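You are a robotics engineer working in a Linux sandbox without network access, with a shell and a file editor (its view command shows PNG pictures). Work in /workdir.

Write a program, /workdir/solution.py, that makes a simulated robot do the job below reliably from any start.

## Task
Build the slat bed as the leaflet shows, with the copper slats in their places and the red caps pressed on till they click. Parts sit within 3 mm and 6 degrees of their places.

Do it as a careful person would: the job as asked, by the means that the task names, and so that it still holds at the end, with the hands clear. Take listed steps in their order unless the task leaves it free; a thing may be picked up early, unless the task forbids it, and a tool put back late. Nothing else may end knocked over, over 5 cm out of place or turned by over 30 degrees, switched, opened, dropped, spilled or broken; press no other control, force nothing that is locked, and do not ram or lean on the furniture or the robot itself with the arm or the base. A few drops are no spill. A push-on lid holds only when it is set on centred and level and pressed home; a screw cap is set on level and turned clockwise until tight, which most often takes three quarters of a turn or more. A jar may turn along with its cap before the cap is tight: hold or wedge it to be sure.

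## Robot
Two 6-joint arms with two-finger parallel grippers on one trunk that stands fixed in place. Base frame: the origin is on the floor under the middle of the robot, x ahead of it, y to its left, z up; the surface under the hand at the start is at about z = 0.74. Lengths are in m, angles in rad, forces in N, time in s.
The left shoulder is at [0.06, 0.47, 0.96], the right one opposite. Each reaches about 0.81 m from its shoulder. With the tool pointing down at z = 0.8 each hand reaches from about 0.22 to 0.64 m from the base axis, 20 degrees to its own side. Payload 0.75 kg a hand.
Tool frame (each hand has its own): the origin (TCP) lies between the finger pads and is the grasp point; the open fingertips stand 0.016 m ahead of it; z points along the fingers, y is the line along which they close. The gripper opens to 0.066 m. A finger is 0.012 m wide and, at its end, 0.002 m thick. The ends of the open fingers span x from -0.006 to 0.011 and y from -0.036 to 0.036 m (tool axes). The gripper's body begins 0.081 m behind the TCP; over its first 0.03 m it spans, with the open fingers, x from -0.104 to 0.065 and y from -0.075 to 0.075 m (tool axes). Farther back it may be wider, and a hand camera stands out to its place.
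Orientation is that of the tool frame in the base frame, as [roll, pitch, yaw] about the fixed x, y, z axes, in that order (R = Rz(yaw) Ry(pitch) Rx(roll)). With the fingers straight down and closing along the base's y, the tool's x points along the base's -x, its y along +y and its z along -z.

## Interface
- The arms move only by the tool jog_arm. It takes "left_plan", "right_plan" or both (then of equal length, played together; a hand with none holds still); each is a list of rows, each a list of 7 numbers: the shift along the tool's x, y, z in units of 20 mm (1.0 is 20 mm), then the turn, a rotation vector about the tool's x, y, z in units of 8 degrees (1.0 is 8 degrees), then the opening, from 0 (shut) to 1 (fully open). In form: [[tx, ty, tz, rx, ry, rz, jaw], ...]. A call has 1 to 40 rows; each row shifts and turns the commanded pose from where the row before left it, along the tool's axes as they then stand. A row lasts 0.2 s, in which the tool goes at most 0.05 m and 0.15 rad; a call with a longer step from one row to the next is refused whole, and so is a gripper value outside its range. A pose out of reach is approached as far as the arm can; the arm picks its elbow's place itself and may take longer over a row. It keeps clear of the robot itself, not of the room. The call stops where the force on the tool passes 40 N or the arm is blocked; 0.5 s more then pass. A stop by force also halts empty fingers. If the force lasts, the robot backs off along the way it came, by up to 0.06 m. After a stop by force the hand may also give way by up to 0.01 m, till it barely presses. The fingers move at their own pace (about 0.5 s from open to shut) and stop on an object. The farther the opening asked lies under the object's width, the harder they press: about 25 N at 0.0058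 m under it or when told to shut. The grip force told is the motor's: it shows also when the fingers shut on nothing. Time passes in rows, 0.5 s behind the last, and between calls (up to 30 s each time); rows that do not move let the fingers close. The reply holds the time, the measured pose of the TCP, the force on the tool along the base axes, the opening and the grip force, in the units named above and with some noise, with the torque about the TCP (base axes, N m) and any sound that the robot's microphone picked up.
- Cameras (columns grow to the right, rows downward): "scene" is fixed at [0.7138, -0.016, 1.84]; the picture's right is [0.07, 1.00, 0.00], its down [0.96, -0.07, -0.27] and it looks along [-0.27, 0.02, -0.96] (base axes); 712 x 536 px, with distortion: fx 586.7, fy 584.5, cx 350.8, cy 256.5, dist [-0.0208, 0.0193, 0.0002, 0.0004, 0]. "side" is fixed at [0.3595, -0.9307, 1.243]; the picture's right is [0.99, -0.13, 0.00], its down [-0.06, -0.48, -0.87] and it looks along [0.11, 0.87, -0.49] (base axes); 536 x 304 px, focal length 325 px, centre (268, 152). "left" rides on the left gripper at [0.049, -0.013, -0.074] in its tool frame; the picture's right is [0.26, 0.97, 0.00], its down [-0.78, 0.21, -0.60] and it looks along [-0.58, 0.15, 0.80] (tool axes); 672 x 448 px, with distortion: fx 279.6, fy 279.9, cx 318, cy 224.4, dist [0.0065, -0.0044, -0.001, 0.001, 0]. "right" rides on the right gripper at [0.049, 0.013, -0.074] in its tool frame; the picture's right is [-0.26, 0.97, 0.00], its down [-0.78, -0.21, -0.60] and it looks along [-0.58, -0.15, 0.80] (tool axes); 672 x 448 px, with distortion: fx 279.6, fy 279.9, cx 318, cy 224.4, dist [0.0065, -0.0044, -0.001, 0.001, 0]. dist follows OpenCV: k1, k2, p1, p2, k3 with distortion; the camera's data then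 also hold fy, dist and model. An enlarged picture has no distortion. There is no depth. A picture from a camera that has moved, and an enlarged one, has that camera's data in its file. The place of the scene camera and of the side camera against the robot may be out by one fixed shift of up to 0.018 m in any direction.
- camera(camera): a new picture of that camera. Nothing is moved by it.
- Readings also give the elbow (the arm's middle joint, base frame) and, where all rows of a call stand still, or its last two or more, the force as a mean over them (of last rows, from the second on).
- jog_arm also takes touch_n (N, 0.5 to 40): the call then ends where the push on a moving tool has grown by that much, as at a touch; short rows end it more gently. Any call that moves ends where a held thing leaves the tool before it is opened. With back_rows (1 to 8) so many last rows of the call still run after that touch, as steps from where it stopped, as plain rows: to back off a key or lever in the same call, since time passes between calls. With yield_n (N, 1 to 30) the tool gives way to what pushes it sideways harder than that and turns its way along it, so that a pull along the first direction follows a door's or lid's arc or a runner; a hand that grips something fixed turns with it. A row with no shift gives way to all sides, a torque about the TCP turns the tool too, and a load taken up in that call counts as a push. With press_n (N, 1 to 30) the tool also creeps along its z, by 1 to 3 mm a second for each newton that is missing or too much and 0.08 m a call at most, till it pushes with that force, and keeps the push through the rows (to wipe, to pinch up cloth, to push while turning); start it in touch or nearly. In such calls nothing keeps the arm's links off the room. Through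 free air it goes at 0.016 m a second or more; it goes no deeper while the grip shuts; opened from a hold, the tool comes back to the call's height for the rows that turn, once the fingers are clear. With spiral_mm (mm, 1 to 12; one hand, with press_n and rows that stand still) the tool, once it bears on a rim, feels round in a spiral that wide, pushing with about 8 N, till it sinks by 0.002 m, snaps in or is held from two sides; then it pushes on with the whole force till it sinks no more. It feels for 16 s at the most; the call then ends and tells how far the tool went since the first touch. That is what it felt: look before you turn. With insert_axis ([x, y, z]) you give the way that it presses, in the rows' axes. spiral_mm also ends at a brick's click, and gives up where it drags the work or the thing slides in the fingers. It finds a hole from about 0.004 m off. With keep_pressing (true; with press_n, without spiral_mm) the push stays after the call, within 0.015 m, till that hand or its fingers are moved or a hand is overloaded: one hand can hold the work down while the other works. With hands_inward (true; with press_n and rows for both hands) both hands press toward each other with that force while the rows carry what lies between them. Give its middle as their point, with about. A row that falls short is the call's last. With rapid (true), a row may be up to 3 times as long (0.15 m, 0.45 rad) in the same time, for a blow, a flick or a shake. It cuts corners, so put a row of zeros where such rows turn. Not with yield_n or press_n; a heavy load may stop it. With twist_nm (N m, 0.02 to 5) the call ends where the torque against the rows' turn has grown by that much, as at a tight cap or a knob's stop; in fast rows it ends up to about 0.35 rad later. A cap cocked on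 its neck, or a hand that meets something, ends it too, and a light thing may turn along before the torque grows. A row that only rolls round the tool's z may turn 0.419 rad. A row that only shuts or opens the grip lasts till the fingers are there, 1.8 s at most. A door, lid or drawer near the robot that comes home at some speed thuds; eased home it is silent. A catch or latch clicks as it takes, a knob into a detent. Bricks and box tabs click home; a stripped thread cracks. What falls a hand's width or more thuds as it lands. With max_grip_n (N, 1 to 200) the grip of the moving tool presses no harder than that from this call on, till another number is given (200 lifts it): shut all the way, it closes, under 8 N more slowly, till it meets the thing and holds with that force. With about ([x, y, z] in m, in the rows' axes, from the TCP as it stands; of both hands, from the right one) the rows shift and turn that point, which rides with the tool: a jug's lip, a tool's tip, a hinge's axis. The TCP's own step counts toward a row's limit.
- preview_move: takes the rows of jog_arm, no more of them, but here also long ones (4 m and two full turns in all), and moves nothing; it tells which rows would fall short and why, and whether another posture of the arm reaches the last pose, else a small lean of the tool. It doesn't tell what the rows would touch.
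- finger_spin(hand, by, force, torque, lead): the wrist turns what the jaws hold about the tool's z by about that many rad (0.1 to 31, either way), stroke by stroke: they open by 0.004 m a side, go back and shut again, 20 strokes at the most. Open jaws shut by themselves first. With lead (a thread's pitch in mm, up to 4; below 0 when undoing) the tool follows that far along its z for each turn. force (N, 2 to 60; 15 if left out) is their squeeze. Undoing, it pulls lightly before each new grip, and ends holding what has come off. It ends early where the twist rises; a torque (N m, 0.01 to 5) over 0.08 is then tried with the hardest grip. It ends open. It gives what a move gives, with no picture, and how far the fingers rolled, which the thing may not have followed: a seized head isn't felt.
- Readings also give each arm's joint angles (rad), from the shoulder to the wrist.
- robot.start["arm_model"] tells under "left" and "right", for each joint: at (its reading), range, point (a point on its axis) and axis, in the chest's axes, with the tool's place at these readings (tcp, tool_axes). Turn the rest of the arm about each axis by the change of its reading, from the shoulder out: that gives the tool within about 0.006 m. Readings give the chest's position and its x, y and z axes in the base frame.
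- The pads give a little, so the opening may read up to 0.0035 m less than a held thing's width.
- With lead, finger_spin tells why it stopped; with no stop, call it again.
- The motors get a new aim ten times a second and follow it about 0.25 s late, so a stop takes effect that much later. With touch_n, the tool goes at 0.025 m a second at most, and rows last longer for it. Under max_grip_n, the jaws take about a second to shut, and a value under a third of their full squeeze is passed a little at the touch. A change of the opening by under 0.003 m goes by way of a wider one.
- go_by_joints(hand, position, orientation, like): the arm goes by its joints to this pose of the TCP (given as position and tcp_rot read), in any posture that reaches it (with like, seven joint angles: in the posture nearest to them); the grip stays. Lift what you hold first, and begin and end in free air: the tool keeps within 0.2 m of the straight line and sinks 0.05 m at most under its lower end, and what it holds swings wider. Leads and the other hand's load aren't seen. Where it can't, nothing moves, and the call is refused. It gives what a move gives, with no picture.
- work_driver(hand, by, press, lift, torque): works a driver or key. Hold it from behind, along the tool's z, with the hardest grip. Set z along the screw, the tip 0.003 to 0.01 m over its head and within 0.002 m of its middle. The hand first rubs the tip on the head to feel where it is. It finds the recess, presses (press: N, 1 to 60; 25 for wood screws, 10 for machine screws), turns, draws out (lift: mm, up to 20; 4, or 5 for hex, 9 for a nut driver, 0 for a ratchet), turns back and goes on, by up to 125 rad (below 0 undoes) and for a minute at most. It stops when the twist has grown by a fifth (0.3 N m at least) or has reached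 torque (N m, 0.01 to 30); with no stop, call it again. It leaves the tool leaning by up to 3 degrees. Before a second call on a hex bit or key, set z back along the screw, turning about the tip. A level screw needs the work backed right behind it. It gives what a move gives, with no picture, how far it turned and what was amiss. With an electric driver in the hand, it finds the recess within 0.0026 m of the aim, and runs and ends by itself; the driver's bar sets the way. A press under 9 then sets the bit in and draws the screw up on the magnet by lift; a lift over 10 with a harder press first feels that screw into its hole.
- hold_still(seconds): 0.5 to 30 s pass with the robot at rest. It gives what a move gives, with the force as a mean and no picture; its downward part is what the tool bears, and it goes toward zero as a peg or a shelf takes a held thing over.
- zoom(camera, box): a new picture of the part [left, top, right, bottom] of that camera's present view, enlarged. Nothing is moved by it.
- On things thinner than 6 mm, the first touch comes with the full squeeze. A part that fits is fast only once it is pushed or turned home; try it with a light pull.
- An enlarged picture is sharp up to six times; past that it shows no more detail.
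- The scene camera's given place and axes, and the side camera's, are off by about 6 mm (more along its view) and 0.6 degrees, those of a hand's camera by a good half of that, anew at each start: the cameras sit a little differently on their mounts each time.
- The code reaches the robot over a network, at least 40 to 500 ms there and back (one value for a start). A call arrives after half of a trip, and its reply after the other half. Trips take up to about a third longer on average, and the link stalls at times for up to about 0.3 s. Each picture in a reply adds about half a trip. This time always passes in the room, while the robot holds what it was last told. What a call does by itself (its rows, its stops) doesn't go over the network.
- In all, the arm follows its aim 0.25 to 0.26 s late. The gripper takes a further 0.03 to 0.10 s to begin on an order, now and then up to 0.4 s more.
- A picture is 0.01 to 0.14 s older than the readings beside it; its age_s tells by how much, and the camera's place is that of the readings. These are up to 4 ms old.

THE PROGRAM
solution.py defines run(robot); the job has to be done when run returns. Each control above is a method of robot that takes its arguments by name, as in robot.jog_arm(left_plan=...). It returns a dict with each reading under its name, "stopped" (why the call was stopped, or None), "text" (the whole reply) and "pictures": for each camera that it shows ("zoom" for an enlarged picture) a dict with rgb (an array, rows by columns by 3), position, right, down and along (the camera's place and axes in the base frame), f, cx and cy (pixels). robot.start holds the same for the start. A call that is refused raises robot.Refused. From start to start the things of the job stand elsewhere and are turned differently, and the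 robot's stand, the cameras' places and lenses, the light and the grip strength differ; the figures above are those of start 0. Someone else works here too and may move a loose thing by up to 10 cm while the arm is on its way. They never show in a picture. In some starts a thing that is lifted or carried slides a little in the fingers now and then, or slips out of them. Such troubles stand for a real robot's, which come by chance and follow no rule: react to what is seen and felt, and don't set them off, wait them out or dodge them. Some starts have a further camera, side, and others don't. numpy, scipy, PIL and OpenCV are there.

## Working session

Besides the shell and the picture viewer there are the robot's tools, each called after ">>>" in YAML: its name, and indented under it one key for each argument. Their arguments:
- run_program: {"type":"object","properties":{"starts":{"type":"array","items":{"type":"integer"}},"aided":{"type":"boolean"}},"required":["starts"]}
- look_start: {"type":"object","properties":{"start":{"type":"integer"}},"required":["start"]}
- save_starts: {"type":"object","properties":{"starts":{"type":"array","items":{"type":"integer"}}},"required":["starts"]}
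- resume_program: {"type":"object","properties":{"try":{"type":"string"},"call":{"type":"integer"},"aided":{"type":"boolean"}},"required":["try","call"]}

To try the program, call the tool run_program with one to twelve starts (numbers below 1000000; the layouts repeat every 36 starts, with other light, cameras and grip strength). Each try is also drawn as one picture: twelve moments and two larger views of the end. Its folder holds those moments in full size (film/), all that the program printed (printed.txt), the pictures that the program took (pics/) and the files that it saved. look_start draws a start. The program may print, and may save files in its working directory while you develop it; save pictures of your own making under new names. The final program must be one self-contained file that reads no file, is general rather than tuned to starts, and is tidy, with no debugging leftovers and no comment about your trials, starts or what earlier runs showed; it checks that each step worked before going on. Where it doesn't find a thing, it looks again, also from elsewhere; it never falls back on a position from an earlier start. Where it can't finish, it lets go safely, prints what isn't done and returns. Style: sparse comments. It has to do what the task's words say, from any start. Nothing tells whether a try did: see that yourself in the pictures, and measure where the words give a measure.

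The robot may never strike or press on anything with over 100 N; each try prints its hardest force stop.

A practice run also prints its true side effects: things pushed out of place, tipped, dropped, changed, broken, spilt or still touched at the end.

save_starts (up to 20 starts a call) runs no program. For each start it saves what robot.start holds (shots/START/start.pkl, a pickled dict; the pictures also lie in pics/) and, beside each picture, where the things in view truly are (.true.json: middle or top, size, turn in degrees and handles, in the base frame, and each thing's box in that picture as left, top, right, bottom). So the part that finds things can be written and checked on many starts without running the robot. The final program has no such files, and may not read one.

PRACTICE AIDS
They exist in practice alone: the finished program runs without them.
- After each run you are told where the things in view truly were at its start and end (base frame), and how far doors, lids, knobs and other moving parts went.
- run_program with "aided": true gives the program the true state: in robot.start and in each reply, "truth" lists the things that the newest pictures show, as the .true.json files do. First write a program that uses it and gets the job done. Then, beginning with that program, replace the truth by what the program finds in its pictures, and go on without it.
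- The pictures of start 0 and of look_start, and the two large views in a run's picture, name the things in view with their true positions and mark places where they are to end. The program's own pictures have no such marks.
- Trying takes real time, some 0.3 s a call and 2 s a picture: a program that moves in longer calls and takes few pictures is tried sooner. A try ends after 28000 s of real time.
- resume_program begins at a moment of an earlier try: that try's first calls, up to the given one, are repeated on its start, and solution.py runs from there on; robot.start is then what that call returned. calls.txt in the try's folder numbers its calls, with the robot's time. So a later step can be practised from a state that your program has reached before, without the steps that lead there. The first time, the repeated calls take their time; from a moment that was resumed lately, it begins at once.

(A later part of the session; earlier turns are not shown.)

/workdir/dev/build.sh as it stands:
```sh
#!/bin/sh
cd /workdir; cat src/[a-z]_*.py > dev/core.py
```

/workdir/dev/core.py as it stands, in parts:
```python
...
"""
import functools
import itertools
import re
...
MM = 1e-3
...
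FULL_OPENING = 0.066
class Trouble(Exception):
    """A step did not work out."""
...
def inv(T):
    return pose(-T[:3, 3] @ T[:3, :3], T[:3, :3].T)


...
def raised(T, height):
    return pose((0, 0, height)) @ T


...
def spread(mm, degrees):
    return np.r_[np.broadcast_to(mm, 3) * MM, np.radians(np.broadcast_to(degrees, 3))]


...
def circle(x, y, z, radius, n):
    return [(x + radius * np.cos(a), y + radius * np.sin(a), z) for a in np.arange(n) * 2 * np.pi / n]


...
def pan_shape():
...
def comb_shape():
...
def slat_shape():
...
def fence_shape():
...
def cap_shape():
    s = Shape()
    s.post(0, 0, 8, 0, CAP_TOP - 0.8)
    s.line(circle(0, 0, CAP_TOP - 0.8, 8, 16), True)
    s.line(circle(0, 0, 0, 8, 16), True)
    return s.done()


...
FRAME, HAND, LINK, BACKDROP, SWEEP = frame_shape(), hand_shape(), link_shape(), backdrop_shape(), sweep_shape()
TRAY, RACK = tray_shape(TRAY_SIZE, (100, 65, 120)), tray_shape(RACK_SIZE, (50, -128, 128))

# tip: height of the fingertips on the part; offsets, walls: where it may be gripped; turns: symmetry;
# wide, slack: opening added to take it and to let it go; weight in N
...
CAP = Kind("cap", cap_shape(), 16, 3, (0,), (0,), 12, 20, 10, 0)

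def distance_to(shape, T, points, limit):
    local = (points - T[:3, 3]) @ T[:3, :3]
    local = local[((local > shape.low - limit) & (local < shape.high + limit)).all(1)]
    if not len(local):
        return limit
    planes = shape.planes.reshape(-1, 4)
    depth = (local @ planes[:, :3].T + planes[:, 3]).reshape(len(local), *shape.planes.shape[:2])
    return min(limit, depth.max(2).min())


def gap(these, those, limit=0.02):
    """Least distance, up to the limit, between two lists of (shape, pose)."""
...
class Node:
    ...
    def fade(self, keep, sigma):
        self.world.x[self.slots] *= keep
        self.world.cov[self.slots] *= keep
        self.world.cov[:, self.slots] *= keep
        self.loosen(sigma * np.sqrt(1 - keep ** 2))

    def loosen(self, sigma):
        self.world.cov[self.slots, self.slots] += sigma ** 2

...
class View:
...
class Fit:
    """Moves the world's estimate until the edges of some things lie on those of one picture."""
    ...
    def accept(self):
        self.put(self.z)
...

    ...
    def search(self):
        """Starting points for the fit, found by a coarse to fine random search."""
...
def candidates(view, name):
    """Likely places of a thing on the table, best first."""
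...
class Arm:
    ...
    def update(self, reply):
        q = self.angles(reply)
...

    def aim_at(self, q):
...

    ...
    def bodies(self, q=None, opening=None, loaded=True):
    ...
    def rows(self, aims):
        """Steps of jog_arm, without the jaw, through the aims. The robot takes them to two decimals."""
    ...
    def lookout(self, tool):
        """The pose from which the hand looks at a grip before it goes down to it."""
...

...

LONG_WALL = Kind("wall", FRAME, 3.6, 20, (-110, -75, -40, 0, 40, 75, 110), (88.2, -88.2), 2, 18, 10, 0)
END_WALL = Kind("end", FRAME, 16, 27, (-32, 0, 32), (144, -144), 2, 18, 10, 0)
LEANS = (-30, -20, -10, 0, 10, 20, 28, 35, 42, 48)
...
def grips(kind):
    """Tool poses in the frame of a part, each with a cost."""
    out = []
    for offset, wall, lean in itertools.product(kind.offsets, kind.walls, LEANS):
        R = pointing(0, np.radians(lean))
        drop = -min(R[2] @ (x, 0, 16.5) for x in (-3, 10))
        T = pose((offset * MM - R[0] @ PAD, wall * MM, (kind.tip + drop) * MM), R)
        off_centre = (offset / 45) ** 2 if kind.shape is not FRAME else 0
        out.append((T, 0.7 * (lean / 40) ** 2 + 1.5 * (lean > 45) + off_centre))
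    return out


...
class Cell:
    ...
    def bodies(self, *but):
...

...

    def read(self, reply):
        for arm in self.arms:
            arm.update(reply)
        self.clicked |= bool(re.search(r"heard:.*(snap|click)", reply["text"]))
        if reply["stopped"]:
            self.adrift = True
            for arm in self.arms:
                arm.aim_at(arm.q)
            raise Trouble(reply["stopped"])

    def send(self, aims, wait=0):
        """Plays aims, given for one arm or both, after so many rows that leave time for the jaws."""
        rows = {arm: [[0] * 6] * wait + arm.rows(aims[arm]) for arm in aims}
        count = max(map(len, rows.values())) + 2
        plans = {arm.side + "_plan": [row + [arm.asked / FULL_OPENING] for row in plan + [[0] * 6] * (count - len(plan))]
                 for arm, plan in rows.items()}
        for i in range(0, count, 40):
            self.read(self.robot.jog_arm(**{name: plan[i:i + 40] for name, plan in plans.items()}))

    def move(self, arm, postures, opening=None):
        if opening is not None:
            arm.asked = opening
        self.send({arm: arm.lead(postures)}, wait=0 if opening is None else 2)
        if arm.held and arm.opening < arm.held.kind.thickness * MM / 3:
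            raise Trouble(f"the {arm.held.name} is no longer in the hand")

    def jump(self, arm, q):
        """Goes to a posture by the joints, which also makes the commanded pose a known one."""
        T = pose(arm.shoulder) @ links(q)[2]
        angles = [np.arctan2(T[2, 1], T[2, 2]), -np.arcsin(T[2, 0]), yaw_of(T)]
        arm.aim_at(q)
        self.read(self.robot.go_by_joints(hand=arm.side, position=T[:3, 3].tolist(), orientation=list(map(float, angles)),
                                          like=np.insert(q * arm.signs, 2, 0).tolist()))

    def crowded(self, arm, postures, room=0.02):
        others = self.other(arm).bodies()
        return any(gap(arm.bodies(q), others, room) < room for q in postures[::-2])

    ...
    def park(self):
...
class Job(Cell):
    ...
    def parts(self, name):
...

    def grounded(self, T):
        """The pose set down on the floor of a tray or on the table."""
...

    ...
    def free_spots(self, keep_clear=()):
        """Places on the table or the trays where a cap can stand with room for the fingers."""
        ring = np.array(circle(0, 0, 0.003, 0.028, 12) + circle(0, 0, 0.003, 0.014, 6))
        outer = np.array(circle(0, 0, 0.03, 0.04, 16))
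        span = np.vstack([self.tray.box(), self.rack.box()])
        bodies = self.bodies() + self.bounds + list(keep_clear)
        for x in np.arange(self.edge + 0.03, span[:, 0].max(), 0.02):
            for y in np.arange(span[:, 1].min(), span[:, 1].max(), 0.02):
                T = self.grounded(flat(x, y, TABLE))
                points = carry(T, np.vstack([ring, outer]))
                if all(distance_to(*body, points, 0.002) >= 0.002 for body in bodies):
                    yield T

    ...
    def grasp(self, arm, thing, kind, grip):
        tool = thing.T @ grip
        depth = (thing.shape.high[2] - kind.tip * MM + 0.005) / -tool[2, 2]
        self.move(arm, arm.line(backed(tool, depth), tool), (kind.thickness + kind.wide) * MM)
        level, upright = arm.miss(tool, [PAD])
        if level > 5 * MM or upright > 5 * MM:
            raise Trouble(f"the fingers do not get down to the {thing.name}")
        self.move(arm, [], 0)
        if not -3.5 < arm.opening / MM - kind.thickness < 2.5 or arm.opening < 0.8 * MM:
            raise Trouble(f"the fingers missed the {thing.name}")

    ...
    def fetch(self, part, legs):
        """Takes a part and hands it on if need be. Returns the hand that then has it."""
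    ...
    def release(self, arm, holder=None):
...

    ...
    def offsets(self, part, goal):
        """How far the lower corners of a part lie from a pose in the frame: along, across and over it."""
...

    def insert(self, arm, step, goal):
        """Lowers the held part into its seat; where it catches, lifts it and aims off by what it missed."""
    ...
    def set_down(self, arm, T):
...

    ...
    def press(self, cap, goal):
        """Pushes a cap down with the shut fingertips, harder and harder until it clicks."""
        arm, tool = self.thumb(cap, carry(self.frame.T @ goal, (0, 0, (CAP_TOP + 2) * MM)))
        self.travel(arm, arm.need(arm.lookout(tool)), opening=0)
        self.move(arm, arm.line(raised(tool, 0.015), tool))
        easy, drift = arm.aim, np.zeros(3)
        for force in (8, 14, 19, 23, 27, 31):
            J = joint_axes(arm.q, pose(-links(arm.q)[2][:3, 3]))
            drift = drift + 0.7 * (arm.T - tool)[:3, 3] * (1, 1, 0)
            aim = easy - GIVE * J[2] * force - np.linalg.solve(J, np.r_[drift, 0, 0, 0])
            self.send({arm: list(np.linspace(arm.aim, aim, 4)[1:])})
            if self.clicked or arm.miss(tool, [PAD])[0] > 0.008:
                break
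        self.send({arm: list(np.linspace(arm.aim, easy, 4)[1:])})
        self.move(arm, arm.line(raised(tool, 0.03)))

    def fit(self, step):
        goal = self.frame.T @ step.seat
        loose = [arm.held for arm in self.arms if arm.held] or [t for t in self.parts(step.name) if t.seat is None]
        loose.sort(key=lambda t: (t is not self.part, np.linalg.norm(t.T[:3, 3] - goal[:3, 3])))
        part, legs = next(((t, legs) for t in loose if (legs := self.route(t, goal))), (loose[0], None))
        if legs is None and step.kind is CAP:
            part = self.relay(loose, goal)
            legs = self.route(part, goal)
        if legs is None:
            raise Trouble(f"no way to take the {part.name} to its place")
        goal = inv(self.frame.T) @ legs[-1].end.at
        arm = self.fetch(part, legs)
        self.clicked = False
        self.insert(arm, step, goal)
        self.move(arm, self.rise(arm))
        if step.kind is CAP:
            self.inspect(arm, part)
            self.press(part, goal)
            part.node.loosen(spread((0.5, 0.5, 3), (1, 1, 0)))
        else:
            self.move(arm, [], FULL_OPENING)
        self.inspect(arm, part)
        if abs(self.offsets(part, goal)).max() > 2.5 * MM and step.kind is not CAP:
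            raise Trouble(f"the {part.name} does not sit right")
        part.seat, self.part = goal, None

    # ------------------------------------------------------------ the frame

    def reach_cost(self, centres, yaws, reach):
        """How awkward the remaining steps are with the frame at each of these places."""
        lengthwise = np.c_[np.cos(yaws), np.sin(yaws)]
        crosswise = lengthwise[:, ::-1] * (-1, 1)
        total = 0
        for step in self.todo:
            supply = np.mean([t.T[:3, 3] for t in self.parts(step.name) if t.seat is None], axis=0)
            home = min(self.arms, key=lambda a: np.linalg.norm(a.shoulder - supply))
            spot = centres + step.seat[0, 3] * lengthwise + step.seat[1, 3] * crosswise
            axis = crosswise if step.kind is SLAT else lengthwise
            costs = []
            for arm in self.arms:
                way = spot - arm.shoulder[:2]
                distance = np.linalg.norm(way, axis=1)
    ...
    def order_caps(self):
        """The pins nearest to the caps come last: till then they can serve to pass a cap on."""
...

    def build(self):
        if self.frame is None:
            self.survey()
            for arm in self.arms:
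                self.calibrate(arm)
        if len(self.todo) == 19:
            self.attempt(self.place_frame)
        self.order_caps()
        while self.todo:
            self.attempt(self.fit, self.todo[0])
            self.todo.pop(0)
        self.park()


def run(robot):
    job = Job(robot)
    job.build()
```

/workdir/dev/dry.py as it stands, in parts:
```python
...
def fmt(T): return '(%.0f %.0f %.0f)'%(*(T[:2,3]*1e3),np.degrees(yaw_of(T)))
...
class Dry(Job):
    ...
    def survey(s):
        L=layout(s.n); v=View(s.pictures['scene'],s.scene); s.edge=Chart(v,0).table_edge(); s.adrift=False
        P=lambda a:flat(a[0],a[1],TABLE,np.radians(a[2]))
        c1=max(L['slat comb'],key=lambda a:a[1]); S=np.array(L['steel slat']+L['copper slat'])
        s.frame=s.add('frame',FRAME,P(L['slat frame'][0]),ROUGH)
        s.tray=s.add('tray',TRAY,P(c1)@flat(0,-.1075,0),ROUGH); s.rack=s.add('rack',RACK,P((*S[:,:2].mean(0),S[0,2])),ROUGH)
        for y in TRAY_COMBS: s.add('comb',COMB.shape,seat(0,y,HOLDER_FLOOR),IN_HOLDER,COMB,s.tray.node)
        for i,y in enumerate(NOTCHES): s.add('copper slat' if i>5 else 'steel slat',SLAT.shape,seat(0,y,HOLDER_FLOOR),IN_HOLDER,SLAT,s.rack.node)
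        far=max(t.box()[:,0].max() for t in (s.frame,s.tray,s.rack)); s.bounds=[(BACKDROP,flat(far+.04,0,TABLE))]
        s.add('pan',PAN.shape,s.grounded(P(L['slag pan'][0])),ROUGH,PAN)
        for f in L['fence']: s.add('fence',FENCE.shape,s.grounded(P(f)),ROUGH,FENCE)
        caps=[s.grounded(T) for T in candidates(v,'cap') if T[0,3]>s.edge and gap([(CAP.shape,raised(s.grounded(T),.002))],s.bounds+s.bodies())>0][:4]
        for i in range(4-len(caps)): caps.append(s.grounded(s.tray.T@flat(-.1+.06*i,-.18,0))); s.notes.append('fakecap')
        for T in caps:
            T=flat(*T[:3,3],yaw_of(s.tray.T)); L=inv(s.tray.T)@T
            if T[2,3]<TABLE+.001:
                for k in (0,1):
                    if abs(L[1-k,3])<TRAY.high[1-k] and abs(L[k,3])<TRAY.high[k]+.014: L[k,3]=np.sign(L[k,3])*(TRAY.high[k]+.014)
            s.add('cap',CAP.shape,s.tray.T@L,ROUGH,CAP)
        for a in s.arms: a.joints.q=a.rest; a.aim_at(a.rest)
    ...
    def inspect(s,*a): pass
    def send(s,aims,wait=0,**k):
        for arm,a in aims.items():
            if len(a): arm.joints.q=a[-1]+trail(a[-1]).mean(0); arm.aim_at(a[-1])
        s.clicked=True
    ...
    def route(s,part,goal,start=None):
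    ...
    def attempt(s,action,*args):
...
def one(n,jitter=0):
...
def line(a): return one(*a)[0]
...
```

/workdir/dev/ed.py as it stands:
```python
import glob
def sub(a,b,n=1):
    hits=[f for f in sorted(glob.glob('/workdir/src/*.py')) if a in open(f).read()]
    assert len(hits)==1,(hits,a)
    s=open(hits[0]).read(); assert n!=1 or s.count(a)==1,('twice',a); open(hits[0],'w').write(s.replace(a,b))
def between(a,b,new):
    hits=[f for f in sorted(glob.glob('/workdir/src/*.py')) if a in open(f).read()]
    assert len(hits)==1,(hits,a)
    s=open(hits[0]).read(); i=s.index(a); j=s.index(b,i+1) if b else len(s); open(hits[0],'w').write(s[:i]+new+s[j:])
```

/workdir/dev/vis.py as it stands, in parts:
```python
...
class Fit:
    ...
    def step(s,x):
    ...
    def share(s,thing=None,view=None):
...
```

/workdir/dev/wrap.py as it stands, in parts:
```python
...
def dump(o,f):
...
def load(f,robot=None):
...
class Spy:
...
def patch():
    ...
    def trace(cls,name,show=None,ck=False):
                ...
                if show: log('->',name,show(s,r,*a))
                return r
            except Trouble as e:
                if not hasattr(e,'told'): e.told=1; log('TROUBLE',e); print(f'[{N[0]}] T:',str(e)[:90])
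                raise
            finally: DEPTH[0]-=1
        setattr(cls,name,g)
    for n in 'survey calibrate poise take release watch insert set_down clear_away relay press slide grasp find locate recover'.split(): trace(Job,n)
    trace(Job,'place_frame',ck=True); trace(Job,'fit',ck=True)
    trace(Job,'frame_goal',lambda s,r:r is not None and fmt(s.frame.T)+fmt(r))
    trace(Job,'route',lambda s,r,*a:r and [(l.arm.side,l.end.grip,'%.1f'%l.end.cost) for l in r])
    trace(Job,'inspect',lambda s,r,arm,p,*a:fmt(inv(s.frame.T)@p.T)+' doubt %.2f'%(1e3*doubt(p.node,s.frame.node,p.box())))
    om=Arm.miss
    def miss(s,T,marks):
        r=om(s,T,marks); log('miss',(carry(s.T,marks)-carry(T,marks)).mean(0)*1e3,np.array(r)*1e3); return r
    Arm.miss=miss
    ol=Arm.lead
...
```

```bash
cd /workdir; cat > dev/t30.py <<'E'
import sys; sys.path.insert(0,'/workdir/dev')
from dry import *
# calibrate the scene camera on the true frame, tray and rack, then read the caps off the picture
out={}
for n in range(36):
    j=Dry(n); j.survey(); j.things=[t for t in j.things if t.kind is not CAP]
    for t in j.things: t.node.fade(0,spread(.5,.3))
    v=View(j.pictures['scene'],j.scene)
    f=Fit(v,[j.frame,j.tray,j.rack]+j.parts('comb')+j.parts('fence'),j.bodies); f.accept()
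    caps=[j.grounded(T) for T in candidates(v,'cap')]
    caps=[T for T in caps if T[0,3]>j.edge and T[1,3]<.1 and distance_to(*j.bounds[0],raised(T,.005)[None,:3,3],.02)>0][:4]
    out[n]=caps; d=[]
    for T in caps:
        L=abs((inv(j.tray.T)@T)[:2,3])-TRAY.high[:2]
        d.append(round(1e3*(np.linalg.norm(np.maximum(L,0)) if L.max()>0 else L.max())))
    print(n,'%.2f'%f.share[j.tray],d,'R',[round(np.linalg.norm((T[:3,3]-j.arms[1].shoulder)[:2])*1e3) for T in caps],'edge',[round((T[0,3]-j.edge)*1e3) for T in caps])
pickle.dump(out,open('/workdir/dev/caps.pkl','wb'))
E
python dev/t30.py
```

```text
0 0.68 [-38, 35, 63, 27] R [331, 540, 404, 482] edge [119, 331, 192, 273]
1 0.67 [31, 30, 33, 74] R [329, 396, 475, 490] edge [20, 85, 164, 172]
2 0.51 [135, 63, 94, 44] R [450, 459, 410, 261] edge [53, 253, 195, 46]
3 0.64 [-45, 60, 32, 39] R [305, 302, 228, 347] edge [94, 53, 16, 114]
4 0.59 [21, 23, 41, 57] R [397, 605, 356, 412] edge [23, 290, 21, 98]
5 0.76 [-28, -76, 15, 46] R [249, 305, 329, 252] edge [77, 124, 160, 79]
6 0.62 [27, 14, 39, 64] R [360, 425, 336, 579] edge [20, 33, 27, 271]
7 0.74 [16, 34, 63, 32] R [441, 341, 601, 333] edge [125, 12, 282, 15]
8 0.66 [57, 44, 49, 80] R [417, 323, 491, 456] edge [11, 20, 84, 190]
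9 0.60 [11, 50, 76] R [297, 497, 401] edge [23, 97, 124]
10 0.66 [-11, 29, 85] R [354, 229, 368] edge [156, 30, 148]
11 0.51 [58, 97, 88, 62] R [250, 374, 298, 497] edge [10, 109, 29, 255]
12 0.62 [57, 43, 51, 59] R [509, 452, 577, 667] edge [118, 153, 280, 369]
13 0.64 [39, 57, 44, 53] R [271, 400, 309, 392] edge [4, 63, 85, 169]
14 0.72 [15, 174, 152, 75] R [431, 494, 510, 454] edge [70, 35, 75, 101]
15 0.69 [47, 56, 40, 115] R [212, 414, 300, 471] edge [2, 34, 93, 46]
16 0.58 [47, 29, 51, 88] R [286, 522, 473, 355] edge [87, 177, 273, 154]
17 0.55 [-23, -77, 76, 65] R [232, 299, 358, 453] edge [64, 119, 188, 286]
18 0.45 [130, 60, 41, 36] R [404, 357, 300, 256] edge [87, 93, 99, 52]
19 0.73 [29, 33, 31, 31] R [577, 313, 304, 349] edge [314, 47, 36, 83]
20 0.65 [16, 27, 77, 100] R [268, 353, 438, 393] edge [31, 143, 229, 182]
21 0.57 [26, 53, 73, 62] R [296, 335, 393, 261] edge [18, 120, 176, 44]
22 0.71 [87, 25, 21, 69] R [487, 346, 327, 360] edge [208, 31, 37, 81]
23 0.48 [41, 33, 52, 72] R [335, 313, 350, 506] edge [92, 134, 166, 325]
24 0.79 [20, 29, 37, 87] R [350, 377, 311, 344] edge [52, 40, 37, 89]
25 0.67 [84, 87, 71, 73] R [342, 339, 364, 457] edge [106, 92, 138, 246]
26 0.75 [41, 43, 74, 79] R [370, 437, 507, 268] edge [40, 230, 295, 43]
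27 0.76 [44, 73, 75, 32] R [261, 419, 402, 534] edge [19, 61, 169, 312]
28 0.81 [-19, -18, 29, 35] R [396, 343, 238, 363] edge [175, 111, 36, 101]
29 0.63 [-22, 39, 62] R [582, 292, 442] edge [324, 22, 21]
30 0.73 [29, 63, 77, 79] R [243, 496, 442, 389] edge [18, 262, 200, 141]
31 0.67 [-19, -31, -49, 216] R [600, 560, 347, 355] edge [356, 299, 84, 33]
32 0.75 [25, 49, 120, 41] R [230, 322, 350, 464] edge [6, 43, 20, 202]
33 0.55 [-12, -20, 111, 30] R [316, 282, 432, 255] edge [103, 70, 37, 20]
34 0.78 [42, 90, 30, 105] R [438, 523, 341, 441] edge [104, 121, 22, 84]
35 0.64 [67, 29, 52] R [421, 276, 660] edge [108, 13, 371]
```

```bash
cd /workdir; PYTHONPATH=dev python - <<'E'
from ed import *
between('''# tip: height of the fingertips on the part;''','''def distance_to(''','''# tips: heights of the fingertips on the part; offsets, walls: where it may be gripped; turns: symmetry;
# wide, slack: opening added to take it and to let it go; weight in N
Kind = namedtuple("Kind", "name shape thickness tips offsets walls turns wide slack weight")
PAN = Kind("pan", pan_shape(), 2.7, (4.5,), (-40, -20, 0, 20, 40), (35.8, -35.8), 2, 18, 10, 1.3)
COMB = Kind("comb", comb_shape(), 4, (16,), (-52, -26, 0, 26, 52), (0,), 2, 16, 7, 3.2)
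SLAT = Kind("slat", slat_shape(), 2.6, (18,), (-40, -27, -14, 0, 14, 27, 40), (0,), 2, 13, 7, 1.2)
FENCE = Kind("fence", fence_shape(), 5.6, (15,), (-50, -25, 0, 25, 50), (0,), 2, 18, 6, 1.7)
CAP = Kind("cap", cap_shape(), 16, (3, 7, 10.6), (0,), (0,), 12, 20, 10, 0)


''')
sub('''Kind("wall", FRAME, 3.6, 20,''','''Kind("wall", FRAME, 3.6, (20,),''')
sub('''Kind("end", FRAME, 16, 27,''','''Kind("end", FRAME, 16, (27,),''')
sub('''    for offset, wall, lean in itertools.product(kind.offsets, kind.walls, LEANS):''','''    for tip, offset, wall, lean in itertools.product(kind.tips, kind.offsets, kind.walls, LEANS):''')
sub('''(kind.tip + drop) * MM), R)''','''(tip + drop) * MM), R)''')
sub('''1.5 * (lean > 45) + off_centre))''','''1.5 * (lean > 45) + off_centre + ((tip - kind.tips[0]) / 4) ** 2))''')
sub('''kind.tip * MM + 0.005)''','''kind.tips[0] * MM + 0.005)''')
E
python - <<'E'
s=open('/workdir/dev/dry.py').read()
a=s.index("        caps=[s.grounded(T) for T in candidates"); b=s.index("        for i in range(4-len(caps))")
s=s[:a]+"        caps=list(pickle.load(open('/workdir/dev/caps.pkl','rb'))[s.n]); s.edge=min([.225,.275,.325,.375],key=lambda e:abs(e-s.edge))\n"+s[b:]
s=s.replace("TRAY.high[k]+.014","TRAY.high[k]+.009")
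open('/workdir/dev/dry.py','w').write(s)
E
sh dev/build.sh; J=1 python dev/dry.py 2>&1 | cut -c1-200 | grep -v '^ *[0-9]* ok [^{]*$'
```

```text
14 ok slide1 (645 -111 -93)>(475 -101 -93) edge+2 ho7 ca1.8 pa0.0 co0.0 sl3.4 fe0.0 rows5154 {'cap:set_down19': 2, 'cap:insert4': 1, 'cap:insert3': 1} 10s
```

View /workdir/shots/35/pics/000_scene.png

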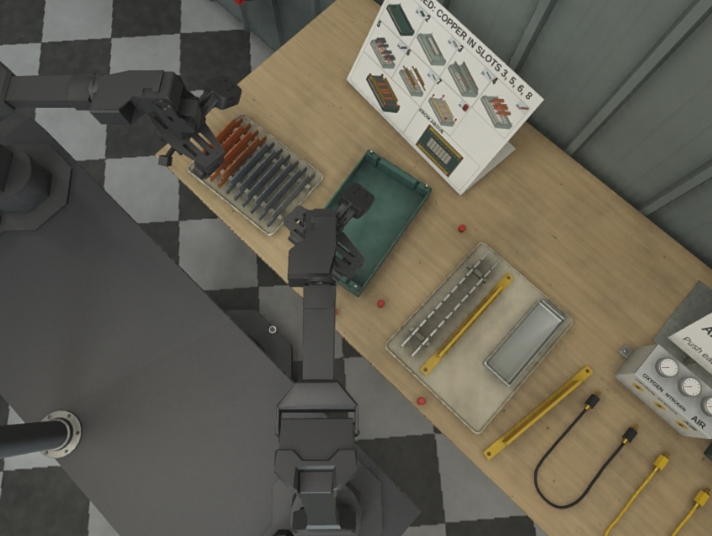

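```bash
cd /workdir; cat > dev/t31.py <<'E'
import sys; sys.path.insert(0,'/workdir/dev')
from dry import *
om=Dry.move
def move(s,arm,postures,opening=None,**k):
    if sys._getframe(1).f_code.co_name=='travel':
        for i,q in enumerate(postures):
            B=arm.bodies(q,loaded=False)
            for t in s.things:
                if t is not arm.held and t is not s.part and gap(B,[t.body],.001)<0:
                    print(sys._getframe(2).f_code.co_name,arm.side,i,len(postures),t.name,fmt(t.T),[round(gap([b],[t.body],.002)*1e3,1) for b in B],B[0][1][:3,3]*1e3,arm.opening, arm.held and fmt(arm.held.T), s.part is arm.held)
    om(s,arm,postures,opening,**k)
Dry.move=move
print(one(int(sys.argv[1]),1)[0])
E
python dev/t31.py 14
```

```text
set_down right 29 33 cap (465 -491 30) [np.float64(-0.0), 2.0, 2.0, 2.0] [ 467.6 -489.4  774.5] 0.016 (452 -144 31) True
set_down right 30 33 cap (465 -491 30) [np.float64(-0.0), 2.0, 2.0, 2.0] [ 467.6 -489.4  771.5] 0.016 (452 -144 31) True
set_down right 31 33 cap (465 -491 30) [np.float64(-0.0), 2.0, 2.0, 2.0] [ 467.6 -489.4  765.5] 0.016 (452 -144 31) True
set_down right 32 33 cap (465 -491 30) [np.float64(-0.0), 2.0, 2.0, 2.0] [ 467.6 -489.4  762.5] 0.016 (452 -144 31) True
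insert right 0 30 cap (465 -491 90) [np.float64(-0.0), 2.0, 2.0, 2.0] [ 465.  -486.5  774.9] 0.016 (465 -491 -90) True
insert right 0 31 cap (465 -491 30) [np.float64(-0.0), 2.0, 2.0, 2.0] [ 465.6 -492.   769.9] 0.016 (465 -491 -60) True
14 ok slide1 (645 -111 -93)>(475 -101 -93) edge+2 ho7 ca1.8 pa0.0 co0.0 sl3.4 fe0.0 rows5154  11s
```

```bash
cd /workdir; PYTHONPATH=dev python - <<'E'
from ed import *
sub('''circle(0, 0, 0.003, 0.028, 12) + circle(0, 0, 0.003, 0.014, 6))''','''circle(0, 0, 0.003, 0.028, 12) + circle(0, 0, 0.003, 0.014, 6) + [(0, 0, 0.003)])''')
between('''    def read(self, reply):''','''    def send(''','''    def act(self, control, **arguments):
        try:
            reply = control(**arguments)
        except self.robot.Refused as refusal:
            stopped = str(refusal)
        else:
            stopped = reply["stopped"]
            self.clicked |= bool(re.search(r"heard:.*(snap|click)", reply["text"]))
            for arm in self.arms:
                arm.update(reply)
        if stopped:
            self.adrift = True
            for arm in self.arms:
                arm.aim_at(arm.q)
            raise Trouble(stopped)

''')
between('''        plans = {arm.side + "_plan"''','''    def move(self''','''        plans = {arm.side + "_plan": [row + [arm.asked / FULL_OPENING] for row in (plan + [[0] * 6] * count)[:count]]
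                 for arm, plan in rows.items()}
        for i in range(0, count, 40):
            self.act(self.robot.jog_arm, **{name: plan[i:i + 40] for name, plan in plans.items()})

''')
between('''        self.read(self.robot.go_by_joints(''','''    def crowded(''','''        self.act(self.robot.go_by_joints, hand=arm.side, position=T[:3, 3].tolist(),
                 orientation=list(map(float, angles)), like=np.insert(q * arm.signs, 2, 0).tolist())

''')
between('''        if step.kind is CAP:
            self.inspect(arm, part)
            self.press(''','''    # ------------------------------------------------------------ the frame''','''        self.move(arm, [], FULL_OPENING)
        self.verify(arm, part, goal, 4.5 if step.kind is CAP else 2.5)
        if step.kind is CAP:
            self.fasten(part, goal)
        part.seat, self.part = goal, None

    def verify(self, arm, part, goal, tolerance):
        self.inspect(arm, part)
        if abs(self.offsets(part, goal)).max() > tolerance * MM:
            raise Trouble(f"the {part.name} does not sit right")

    def fasten(self, cap, goal):
        for _ in range(3):
            if not self.clicked:
                arm = self.press(cap, goal)
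                cap.node.loosen(spread((0.5, 0.5, 2), (1, 1, 0)))
                self.verify(arm, cap, goal, 4.5)
        if not self.clicked and self.offsets(cap, goal)[:, 2].mean() > MM:
            raise Trouble("a cap does not click")

''')
sub('''        self.move(arm, arm.line(raised(tool, 0.03)))
''','''        self.move(arm, arm.line(raised(tool, 0.02), arm.lookout(tool)))
        self.move(arm, [], FULL_OPENING)
        return arm
''')
between('''    def build(self):''',None,'''    def build(self):
        self.survey()
        for arm in self.arms:
            self.attempt(self.calibrate, arm)
        self.attempt(self.place_frame)
        self.order_caps()
        while self.todo:
            self.attempt(self.fit, self.todo[0])
            self.todo.pop(0)
        self.attempt(self.park)

    def let_go(self):
        """Puts what is still held back where it came from, and takes the hands away."""
        for arm in self.arms:
            arm.busy = False
            with contextlib.suppress(Trouble):
                if arm.held:
                    part, (T, holder) = arm.held, arm.held.homes[0]
                    legs = self.route(part, holder.T @ T if holder else T) or self.route(part, self.grounded(part.T))
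                    if legs:
                        self.set_down(self.fetch(part, legs), legs[-1].end.at)
        for arm in self.arms:
            with contextlib.suppress(Trouble):
                if arm.held:
                    self.release(arm)
        with contextlib.suppress(Trouble):
            self.park()


def run(robot):
    job = Job(robot)
    try:
        job.build()
    except Trouble as trouble:
        job.let_go()
        print(f"Stopped: {trouble}. Not in place: {', '.join(step.name for step in job.todo) or 'nothing'}.")
    else:
        print("The slat bed is built.")
''')
sub('''import functools
''','''import contextlib
import functools
''')
E
python - <<'E'
s=open('/workdir/dev/wrap.py').read()
s=s.replace("trace(Job,'place_frame',ck=True); trace(Job,'fit',ck=True)","trace(Job,'place_frame'); trace(Job,'fit'); trace(Job,'fasten',lambda s,r,c,g:(s.clicked,s.offsets(c,g).mean(0)*1e3))")
open('/workdir/dev/wrap.py','w').write(s)
E
sh dev/build.sh; python dev/dry.py 0 14 | cut -c1-200; df -h /workdir | tail -1; du -sh runs; du -sh runs/021_start0; cat solution.py
```

```text
 0 ok slide2 (448 -6 -144)>(398 4 -144) Rpin edge-53 ho0 pa0.0 co0.0 sl0.1 fe0.0 ca0.7 rows3620  6s
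14 ok slide1 (645 -111 -93)>(475 -101 -93) edge+2 ho7 ca1.8 pa0.0 co0.0 sl3.4 fe0.1 rows4880  9s
/dev/vda        252G  4.5G   77G   6% /
1.5G	runs
162M	runs/021_start0
import sys; sys.path.insert(0,'/workdir/dev')
import wrap
def run(robot): wrap.run(robot)
```

>>> run_program:
  starts: [36,37,40,50,54,58,67,71]

```text
start 36: the program ran to its end; ended at 349 s after 140 calls; force stops 0; side effects: sb slat7 is still touched; picture: runs/023_start36/film.png
truly, at the start (base frame, m): slat frame middle [0.448, -0.006, 0.773], turned -144.0 degrees; slag pan middle [0.537, -0.407, 0.755], turned 0.0 degrees; slat comb middle [0.485, -0.217, 0.768], turned 0.0 degrees; slat comb middle [0.485, -0.247, 0.768], turned 0.0 degrees; steel slat middle [0.477, 0.333, 0.769], turned -1.0 degrees; steel slat middle [0.477, 0.307, 0.769], turned -1.0 degrees; copper slat middle [0.479, 0.437, 0.769], turned -1.0 degrees; steel slat middle [0.476, 0.281, 0.769], turned -1.0 degrees; copper slat middle [0.479, 0.411, 0.769], turned -1.0 degrees; copper slat middle [0.478, 0.385, 0.769], turned -1.0 degrees; steel slat middle [0.476, 0.255, 0.769], turned -1.0 degrees; copper slat middle [0.478, 0.359, 0.769], turned -1.0 degrees; steel slat middle [0.476, 0.229, 0.769], turned -1.0 degrees; steel slat middle [0.475, 0.203, 0.769], turned -1.0 degrees; fence middle [0.485, -0.29, 0.763], turned 0.0 degrees; fence middle [0.485, -0.335, 0.763], turned 0.0 degrees
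truly, at the end (base frame, m): slat frame middle [0.418, 0.007, 0.773], turned -142.0 degrees; slag pan middle [0.418, 0.006, 0.757], turned 38.0 degrees; slat comb middle [0.385, 0.05, 0.769], turned 38.0 degrees; slat comb middle [0.45, -0.036, 0.769], turned 38.0 degrees; steel slat middle [0.477, 0.333, 0.769], turned -1.0 degrees; steel slat middle [0.477, 0.307, 0.769], turned -1.0 degrees; copper slat middle [0.479, 0.437, 0.769], turned -1.0 degrees; steel slat middle [0.476, 0.281, 0.769], turned -1.0 degrees; copper slat middle [0.479, 0.411, 0.769], turned -1.0 degrees; copper slat middle [0.478, 0.385, 0.769], turned -1.0 degrees; steel slat middle [0.476, 0.255, 0.769], turned -1.0 degrees; copper slat middle [0.107, 0.764, 1.029], turned 80.0 degrees; steel slat middle [0.476, 0.229, 0.769], turned -1.0 degrees; steel slat middle [0.475, 0.203, 0.769], turned -1.0 degrees; fence middle [0.485, -0.29, 0.763], turned 0.0 degrees; fence middle [0.485, -0.335, 0.763], turned 0.0 degrees
[130] T: the left hand cannot reach [ 0.4 -0.   0.8]
[135] T: the left hand cannot reach [ 0.4 -0.   0.9]
[136] T: the left hand cannot reach [ 0.4 -0.   0.9]
[137] T: the left hand cannot reach [ 0.4 -0.   0.9]
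[138] T: the left hand cannot reach [ 0.4 -0.   0.9]
[139] T: the left hand cannot reach [ 0.4 -0.   0.9]
[140] T: the left hand cannot reach [ 0.4 -0.   0.9]
EXC Trouble('the left hand cannot reach [ 0.4 -0.   0.9]') (871, 'need')
calls 140 sim 345s real 503s todo 16

start 37: the program ran to its end; ended at 1524 s after 691 calls; force stops 0; side effects: none; picture: runs/023_start37/film.png
truly, at the start (base frame, m): slat frame middle [0.595, -0.053, 0.773], turned -87.0 degrees; slag pan middle [0.637, -0.457, 0.755], turned 0.0 degrees; slat comb middle [0.585, -0.267, 0.768], turned 0.0 degrees; slat comb middle [0.585, -0.297, 0.768], turned 0.0 degrees; steel slat middle [0.551, 0.284, 0.769], turned 3.0 degrees; steel slat middle [0.553, 0.258, 0.769], turned 3.0 degrees; copper slat middle [0.546, 0.388, 0.769], turned 3.0 degrees; steel slat middle [0.554, 0.232, 0.769], turned 3.0 degrees; copper slat middle [0.547, 0.362, 0.769], turned 3.0 degrees; copper slat middle [0.548, 0.336, 0.769], turned 3.0 degrees; steel slat middle [0.556, 0.206, 0.769], turned 3.0 degrees; copper slat middle [0.55, 0.31, 0.769], turned 3.0 degrees; steel slat middle [0.557, 0.18, 0.769], turned 3.0 degrees; steel slat middle [0.558, 0.154, 0.769], turned 3.0 degrees; fence middle [0.585, -0.34, 0.763], turned 0.0 degrees; fence middle [0.585, -0.385, 0.763], turned 0.0 degrees
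truly, at the end (base frame, m): slat frame middle [0.465, -0.063, 0.773], turned -87.0 degrees; slag pan middle [0.464, -0.064, 0.757], turned 93.0 degrees; slat comb middle [0.519, -0.061, 0.768], turned 93.0 degrees; slat comb middle [0.411, -0.066, 0.768], turned 93.0 degrees; steel slat middle [0.471, -0.18, 0.79], turned -177.0 degrees; steel slat middle [0.47, -0.154, 0.79], turned -177.0 degrees; copper slat middle [0.469, -0.128, 0.79], turned 3.0 degrees; steel slat middle [0.468, -0.102, 0.79], turned -177.0 degrees; copper slat middle [0.465, -0.076, 0.79], turned 3.0 degrees; copper slat middle [0.463, -0.05, 0.79], turned 3.0 degrees; steel slat middle [0.463, -0.025, 0.79], turned 3.0 degrees; copper slat middle [0.46, 0.002, 0.79], turned 3.0 degrees; steel slat middle [0.461, 0.027, 0.79], turned 3.0 degrees; steel slat middle [0.458, 0.053, 0.79], turned 3.0 degrees; fence middle [0.541, -0.059, 0.808], turned 93.0 degrees; fence middle [0.389, -0.067, 0.808], turned 93.0 degrees
[422] T: the fingers missed the cap
[496] T: the cap is not where it was
[517] T: cannot find the cap
[557] T: the cap is not where it was
[580] T: cannot find the cap
[602] T: cannot find the cap
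[624] T: cannot find the cap
[646] T: cannot find the cap
[668] T: cannot find the cap
[691] T: cannot find the cap
EXC Trouble('cannot find the cap') (1302, 'find')
calls 691 sim 1524s real 2173s todo 1

start 40: the program ran to its end; ended at 612 s after 281 calls; force stops 0; side effects: none; picture: runs/023_start40/film.png
truly, at the start (base frame, m): slat frame middle [0.563, 0.027, 0.773], turned 170.0 degrees; slag pan middle [0.66, -0.342, 0.755], turned 12.0 degrees; slat comb middle [0.571, -0.166, 0.768], turned 12.0 degrees; slat comb middle [0.577, -0.195, 0.768], turned 12.0 degrees; steel slat middle [0.569, 0.388, 0.769], turned -19.0 degrees; steel slat middle [0.56, 0.363, 0.769], turned -19.0 degrees; copper slat middle [0.602, 0.487, 0.769], turned -19.0 degrees; steel slat middle [0.552, 0.339, 0.769], turned -19.0 degrees; copper slat middle [0.593, 0.462, 0.769], turned -19.0 degrees; copper slat middle [0.585, 0.437, 0.769], turned -19.0 degrees; steel slat middle [0.544, 0.314, 0.769], turned -19.0 degrees; copper slat middle [0.577, 0.413, 0.769], turned -19.0 degrees; steel slat middle [0.536, 0.289, 0.769], turned -19.0 degrees; steel slat middle [0.527, 0.265, 0.769], turned -19.0 degrees; fence middle [0.585, -0.237, 0.763], turned 12.0 degrees; fence middle [0.594, -0.281, 0.763], turned 12.0 degrees
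truly, at the end (base frame, m): slat frame middle [0.428, 0.074, 0.771], turned 170.0 degrees; slag pan middle [0.427, 0.074, 0.755], turned -10.0 degrees; slat comb middle [0.437, 0.127, 0.767], turned 170.0 degrees; slat comb middle [0.418, 0.02, 0.766], turned -10.0 degrees; steel slat middle [0.569, 0.388, 0.769], turned -19.0 degrees; steel slat middle [0.56, 0.363, 0.769], turned -19.0 degrees; copper slat middle [0.602, 0.487, 0.769], turned -19.0 degrees; steel slat middle [0.552, 0.339, 0.769], turned -19.0 degrees; copper slat middle [0.594, 0.464, 0.769], turned -19.0 degrees; copper slat middle [0.59, 0.449, 0.772], turned -19.0 degrees; steel slat middle [0.544, 0.314, 0.769], turned -19.0 degrees; copper slat middle [0.364, 0.085, 0.787], turned -100.0 degrees; steel slat middle [0.536, 0.289, 0.769], turned -19.0 degrees; steel slat middle [0.527, 0.265, 0.769], turned -19.0 degrees; fence middle [0.586, -0.237, 0.763], turned 12.0 degrees; fence middle [0.595, -0.281, 0.763], turned 12.0 degrees
[138] T: the pan does not go in
[251] T: stopped in row 12 (left hand): the held thing left the tool; the commanded pose is now the
[263] T: the fingers do not get down to the copper slat
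[269] T: no way to take the copper slat to its place
[272] T: no way to take the copper slat to its place
[275] T: no way to take the copper slat to its place
[278] T: no way to take the copper slat to its place
[281] T: no way to take the copper slat to its place
EXC Trouble('no way to take the copper slat to its place') (1640, 'fit')
calls 281 sim 604s real 900s todo 15

start 50: the program ran to its end; ended at 1612 s after 610 calls; force stops 0; side effects: none; picture: runs/023_start50/film.png
truly, at the start (base frame, m): slat frame middle [0.645, -0.111, 0.773], turned -93.0 degrees; slag pan middle [0.637, -0.512, 0.755], turned 1.0 degrees; slat comb middle [0.581, -0.323, 0.768], turned 1.0 degrees; slat comb middle [0.582, -0.353, 0.768], turned 1.0 degrees; steel slat middle [0.532, 0.229, 0.769], turned -12.0 degrees; steel slat middle [0.527, 0.203, 0.769], turned -12.0 degrees; copper slat middle [0.553, 0.331, 0.769], turned -12.0 degrees; steel slat middle [0.521, 0.178, 0.769], turned -12.0 degrees; copper slat middle [0.548, 0.305, 0.769], turned -12.0 degrees; copper slat middle [0.543, 0.28, 0.769], turned -12.0 degrees; steel slat middle [0.516, 0.152, 0.769], turned -12.0 degrees; copper slat middle [0.537, 0.254, 0.769], turned -12.0 degrees; steel slat middle [0.511, 0.127, 0.769], turned -12.0 degrees; steel slat middle [0.505, 0.102, 0.769], turned -12.0 degrees; fence middle [0.583, -0.396, 0.763], turned 1.0 degrees; fence middle [0.583, -0.441, 0.763], turned 1.0 degrees
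truly, at the end (base frame, m): slat frame middle [0.442, -0.095, 0.773], turned -91.0 degrees; slag pan middle [0.443, -0.096, 0.757], turned 89.0 degrees; slat comb middle [0.388, -0.094, 0.768], turned 89.0 degrees; slat comb middle [0.496, -0.096, 0.768], turned 89.0 degrees; steel slat middle [0.444, 0.023, 0.79], turned -1.0 degrees; steel slat middle [0.443, -0.004, 0.79], turned -1.0 degrees; copper slat middle [0.442, -0.03, 0.79], turned -1.0 degrees; steel slat middle [0.442, -0.056, 0.79], turned -1.0 degrees; copper slat middle [0.443, -0.082, 0.79], turned 179.0 degrees; copper slat middle [0.441, -0.107, 0.79], turned 179.0 degrees; steel slat middle [0.442, -0.133, 0.79], turned 179.0 degrees; copper slat middle [0.442, -0.16, 0.79], turned 179.0 degrees; steel slat middle [0.44, -0.185, 0.79], turned 179.0 degrees; steel slat middle [0.441, -0.212, 0.79], turned 179.0 degrees; fence middle [0.367, -0.094, 0.808], turned 89.0 degrees; fence middle [0.518, -0.097, 0.808], turned 89.0 degrees
[132] T: the pan does not sit right
calls 610 sim 1612s real 2268s todo 0

start 54: the program ran to its end; ended at 1190 s after 546 calls; force stops 0; side effects: none; picture: runs/023_start54/film.png
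truly, at the start (base frame, m): slat frame middle [0.487, -0.104, 0.773], turned -86.0 degrees; slag pan middle [0.487, -0.507, 0.755], turned 0.0 degrees; slat comb middle [0.435, -0.317, 0.768], turned 0.0 degrees; slat comb middle [0.435, -0.347, 0.768], turned 0.0 degrees; steel slat middle [0.429, 0.235, 0.769], turned -7.0 degrees; steel slat middle [0.425, 0.209, 0.769], turned -7.0 degrees; copper slat middle [0.442, 0.338, 0.769], turned -7.0 degrees; steel slat middle [0.422, 0.183, 0.769], turned -7.0 degrees; copper slat middle [0.439, 0.312, 0.769], turned -7.0 degrees; copper slat middle [0.435, 0.286, 0.769], turned -7.0 degrees; steel slat middle [0.419, 0.157, 0.769], turned -7.0 degrees; copper slat middle [0.432, 0.261, 0.769], turned -7.0 degrees; steel slat middle [0.415, 0.132, 0.769], turned -7.0 degrees; steel slat middle [0.412, 0.106, 0.769], turned -7.0 degrees; fence middle [0.435, -0.39, 0.763], turned 0.0 degrees; fence middle [0.435, -0.435, 0.763], turned 0.0 degrees
truly, at the end (base frame, m): slat frame middle [0.487, -0.104, 0.773], turned -86.0 degrees; slag pan middle [0.488, -0.104, 0.757], turned 94.0 degrees; slat comb middle [0.541, -0.099, 0.768], turned -86.0 degrees; slat comb middle [0.434, -0.107, 0.768], turned 94.0 degrees; steel slat middle [0.495, -0.22, 0.79], turned 4.0 degrees; steel slat middle [0.494, -0.193, 0.79], turned 4.0 degrees; copper slat middle [0.493, -0.168, 0.79], turned 4.0 degrees; steel slat middle [0.491, -0.142, 0.79], turned 4.0 degrees; copper slat middle [0.489, -0.116, 0.79], turned 4.0 degrees; copper slat middle [0.486, -0.09, 0.79], turned 4.0 degrees; steel slat middle [0.484, -0.064, 0.79], turned 4.0 degrees; copper slat middle [0.483, -0.038, 0.79], turned -176.0 degrees; steel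 slat middle [0.481, -0.012, 0.79], turned 4.0 degrees; steel slat middle [0.479, 0.013, 0.79], turned 4.0 degrees; fence middle [0.564, -0.099, 0.808], turned -86.0 degrees; fence middle [0.412, -0.108, 0.808], turned 94.0 degrees
[244] T: the steel slat does not sit right
calls 546 sim 1190s real 1780s todo 0

start 58: the program ran to its end; ended at 1252 s after 501 calls; force stops 0; side effects: none; picture: runs/023_start58/film.png
truly, at the start (base frame, m): slat frame middle [0.541, -0.09, 0.773], turned 167.0 degrees; slag pan middle [0.601, -0.461, 0.755], turned 1.0 degrees; slat comb middle [0.546, -0.272, 0.768], turned 1.0 degrees; slat comb middle [0.546, -0.302, 0.768], turned 1.0 degrees; steel slat middle [0.515, 0.28, 0.769], turned -14.0 degrees; steel slat middle [0.508, 0.255, 0.769], turned -14.0 degrees; copper slat middle [0.54, 0.381, 0.769], turned -14.0 degrees; steel slat middle [0.502, 0.229, 0.769], turned -14.0 degrees; copper slat middle [0.534, 0.355, 0.769], turned -14.0 degrees; copper slat middle [0.527, 0.33, 0.769], turned -14.0 degrees; steel slat middle [0.496, 0.204, 0.769], turned -14.0 degrees; copper slat middle [0.521, 0.305, 0.769], turned -14.0 degrees; steel slat middle [0.489, 0.179, 0.769], turned -14.0 degrees; steel slat middle [0.483, 0.154, 0.769], turned -14.0 degrees; fence middle [0.547, -0.345, 0.763], turned 1.0 degrees; fence middle [0.548, -0.39, 0.763], turned 1.0 degrees
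truly, at the end (base frame, m): slat frame middle [0.442, -0.104, 0.773], turned 166.0 degrees; slag pan middle [0.442, -0.102, 0.757], turned -14.0 degrees; slat comb middle [0.456, -0.051, 0.768], turned -14.0 degrees; slat comb middle [0.43, -0.156, 0.768], turned -14.0 degrees; steel slat middle [0.556, -0.132, 0.79], turned 76.0 degrees; steel slat middle [0.481, -0.113, 0.79], turned 76.0 degrees; copper slat middle [0.506, -0.12, 0.79], turned 76.0 degrees; steel slat middle [0.531, -0.125, 0.79], turned 76.0 degrees; copper slat middle [0.455, -0.107, 0.79], turned 77.0 degrees; copper slat middle [0.43, -0.101, 0.79], turned 77.0 degrees; steel slat middle [0.405, -0.094, 0.79], turned -104.0 degrees; copper slat middle [0.38, -0.088, 0.79], turned 76.0 degrees; steel slat middle [0.355, -0.082, 0.79], turned -104.0 degrees; steel slat middle [0.329, -0.076, 0.79], turned -104.0 degrees; fence middle [0.46, -0.03, 0.808], turned -13.0 degrees; fence middle [0.425, -0.177, 0.808], turned -14.0 degrees
[273] T: stopped in row 9 (left hand): the held thing left the tool; the commanded pose is now the 
calls 501 sim 1252s real 1730s todo 0

start 67: the program ran to its end; ended at 140 s after 69 calls; force stops 0; side effects: none; picture: runs/023_start67/film.png
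truly, at the start (base frame, m): slat frame middle [0.522, -0.249, 0.773], turned -89.0 degrees; slag pan middle [0.386, -0.772, 0.75], turned 178.0 degrees; slat comb middle [0.485, -0.467, 0.768], turned 0.0 degrees; slat comb middle [0.485, -0.497, 0.768], turned 0.0 degrees; steel slat middle [0.48, 0.085, 0.769], turned -2.0 degrees; steel slat middle [0.479, 0.059, 0.769], turned -2.0 degrees; copper slat middle [0.485, 0.189, 0.769], turned -2.0 degrees; steel slat middle [0.478, 0.033, 0.769], turned -2.0 degrees; copper slat middle [0.483, 0.163, 0.769], turned -2.0 degrees; copper slat middle [0.482, 0.137, 0.769], turned -2.0 degrees; steel slat middle [0.477, 0.007, 0.769], turned -2.0 degrees; copper slat middle [0.481, 0.111, 0.769], turned -2.0 degrees; steel slat middle [0.476, -0.019, 0.769], turned -2.0 degrees; steel slat middle [0.475, -0.045, 0.769], turned -2.0 degrees; fence middle [0.485, -0.54, 0.763], turned 0.0 degrees; fence middle [0.485, -0.585, 0.763], turned 0.0 degrees
truly, at the end (base frame, m): slat frame middle [0.522, -0.249, 0.773], turned -89.0 degrees; slag pan middle [0.522, -0.249, 0.757], turned -89.0 degrees; slat comb middle [0.485, -0.467, 0.768], turned 0.0 degrees; slat comb middle [0.485, -0.497, 0.768], turned 0.0 degrees; steel slat middle [0.48, 0.085, 0.769], turned -2.0 degrees; steel slat middle [0.479, 0.059, 0.769], turned -2.0 degrees; copper slat middle [0.485, 0.189, 0.769], turned -2.0 degrees; steel slat middle [0.478, 0.033, 0.769], turned -2.0 degrees; copper slat middle [0.483, 0.163, 0.769], turned -2.0 degrees; copper slat middle [0.482, 0.137, 0.769], turned -2.0 degrees; steel slat middle [0.477, 0.007, 0.769], turned -2.0 degrees; copper slat middle [0.481, 0.111, 0.769], turned -2.0 degrees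; steel slat middle [0.476, -0.019, 0.769], turned -2.0 degrees; steel slat middle [0.475, -0.045, 0.769], turned -2.0 degrees; fence middle [0.485, -0.54, 0.763], turned 0.0 degrees; fence middle [0.485, -0.585, 0.763], turned 0.0 degrees
[54] T: the pan does not sit right
[59] T: no way to take the pan to its place
[61] T: no way to take the pan to its place
[63] T: no way to take the pan to its place
[65] T: no way to take the pan to its place
[67] T: no way to take the pan to its place
[69] T: no way to take the pan to its place
EXC Trouble('no way to take the pan to its place') (1640, 'fit')
calls 69 sim 136s real 212s todo 19

start 71: the program ran to its end; ended at 1152 s after 543 calls; force stops 0; side effects: none; picture: runs/023_start71/film.png
truly, at the start (base frame, m): slat frame middle [0.542, -0.111, 0.773], turned -171.0 degrees; slag pan middle [0.587, -0.557, 0.755], turned 0.0 degrees; slat comb middle [0.535, -0.367, 0.768], turned 0.0 degrees; slat comb middle [0.535, -0.397, 0.768], turned 0.0 degrees; steel slat middle [0.455, 0.18, 0.769], turned 5.0 degrees; steel slat middle [0.457, 0.154, 0.769], turned 5.0 degrees; copper slat middle [0.447, 0.283, 0.769], turned 5.0 degrees; steel slat middle [0.459, 0.128, 0.769], turned 5.0 degrees; copper slat middle [0.449, 0.258, 0.769], turned 5.0 degrees; copper slat middle [0.451, 0.232, 0.769], turned 5.0 degrees; steel slat middle [0.461, 0.102, 0.769], turned 5.0 degrees; copper slat middle [0.453, 0.206, 0.769], turned 5.0 degrees; steel slat middle [0.463, 0.076, 0.769], turned 5.0 degrees; steel slat middle [0.465, 0.05, 0.769], turned 5.0 degrees; fence middle [0.535, -0.44, 0.763], turned 0.0 degrees; fence middle [0.496, -0.676, 0.758], turned -10.0 degrees
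truly, at the end (base frame, m): slat frame middle [0.475, -0.194, 0.773], turned -172.0 degrees; slag pan middle [0.475, -0.193, 0.757], turned 8.0 degrees; slat comb middle [0.468, -0.14, 0.768], turned 8.0 degrees; slat comb middle [0.483, -0.247, 0.768], turned 8.0 degrees; steel slat middle [0.592, -0.176, 0.79], turned 98.0 degrees; steel slat middle [0.566, -0.181, 0.79], turned 98.0 degrees; copper slat middle [0.54, -0.185, 0.79], turned 99.0 degrees; steel slat middle [0.515, -0.189, 0.79], turned -82.0 degrees; copper slat middle [0.489, -0.192, 0.79], turned 98.0 degrees; copper slat middle [0.462, -0.196, 0.79], turned 98.0 degrees; steel slat middle [0.437, -0.199, 0.79], turned 98.0 degrees; copper slat middle [0.411, -0.204, 0.79], turned 99.0 degrees; steel slat middle [0.385, -0.205, 0.79], turned 98.0 degrees; steel slat middle [0.36, -0.209, 0.79], turned -82.0 degrees; fence middle [0.464, -0.118, 0.808], turned 8.0 degrees; fence middle [0.486, -0.268, 0.808], turned 8.0 degrees
calls 543 sim 1152s real 1731s todo 0
```

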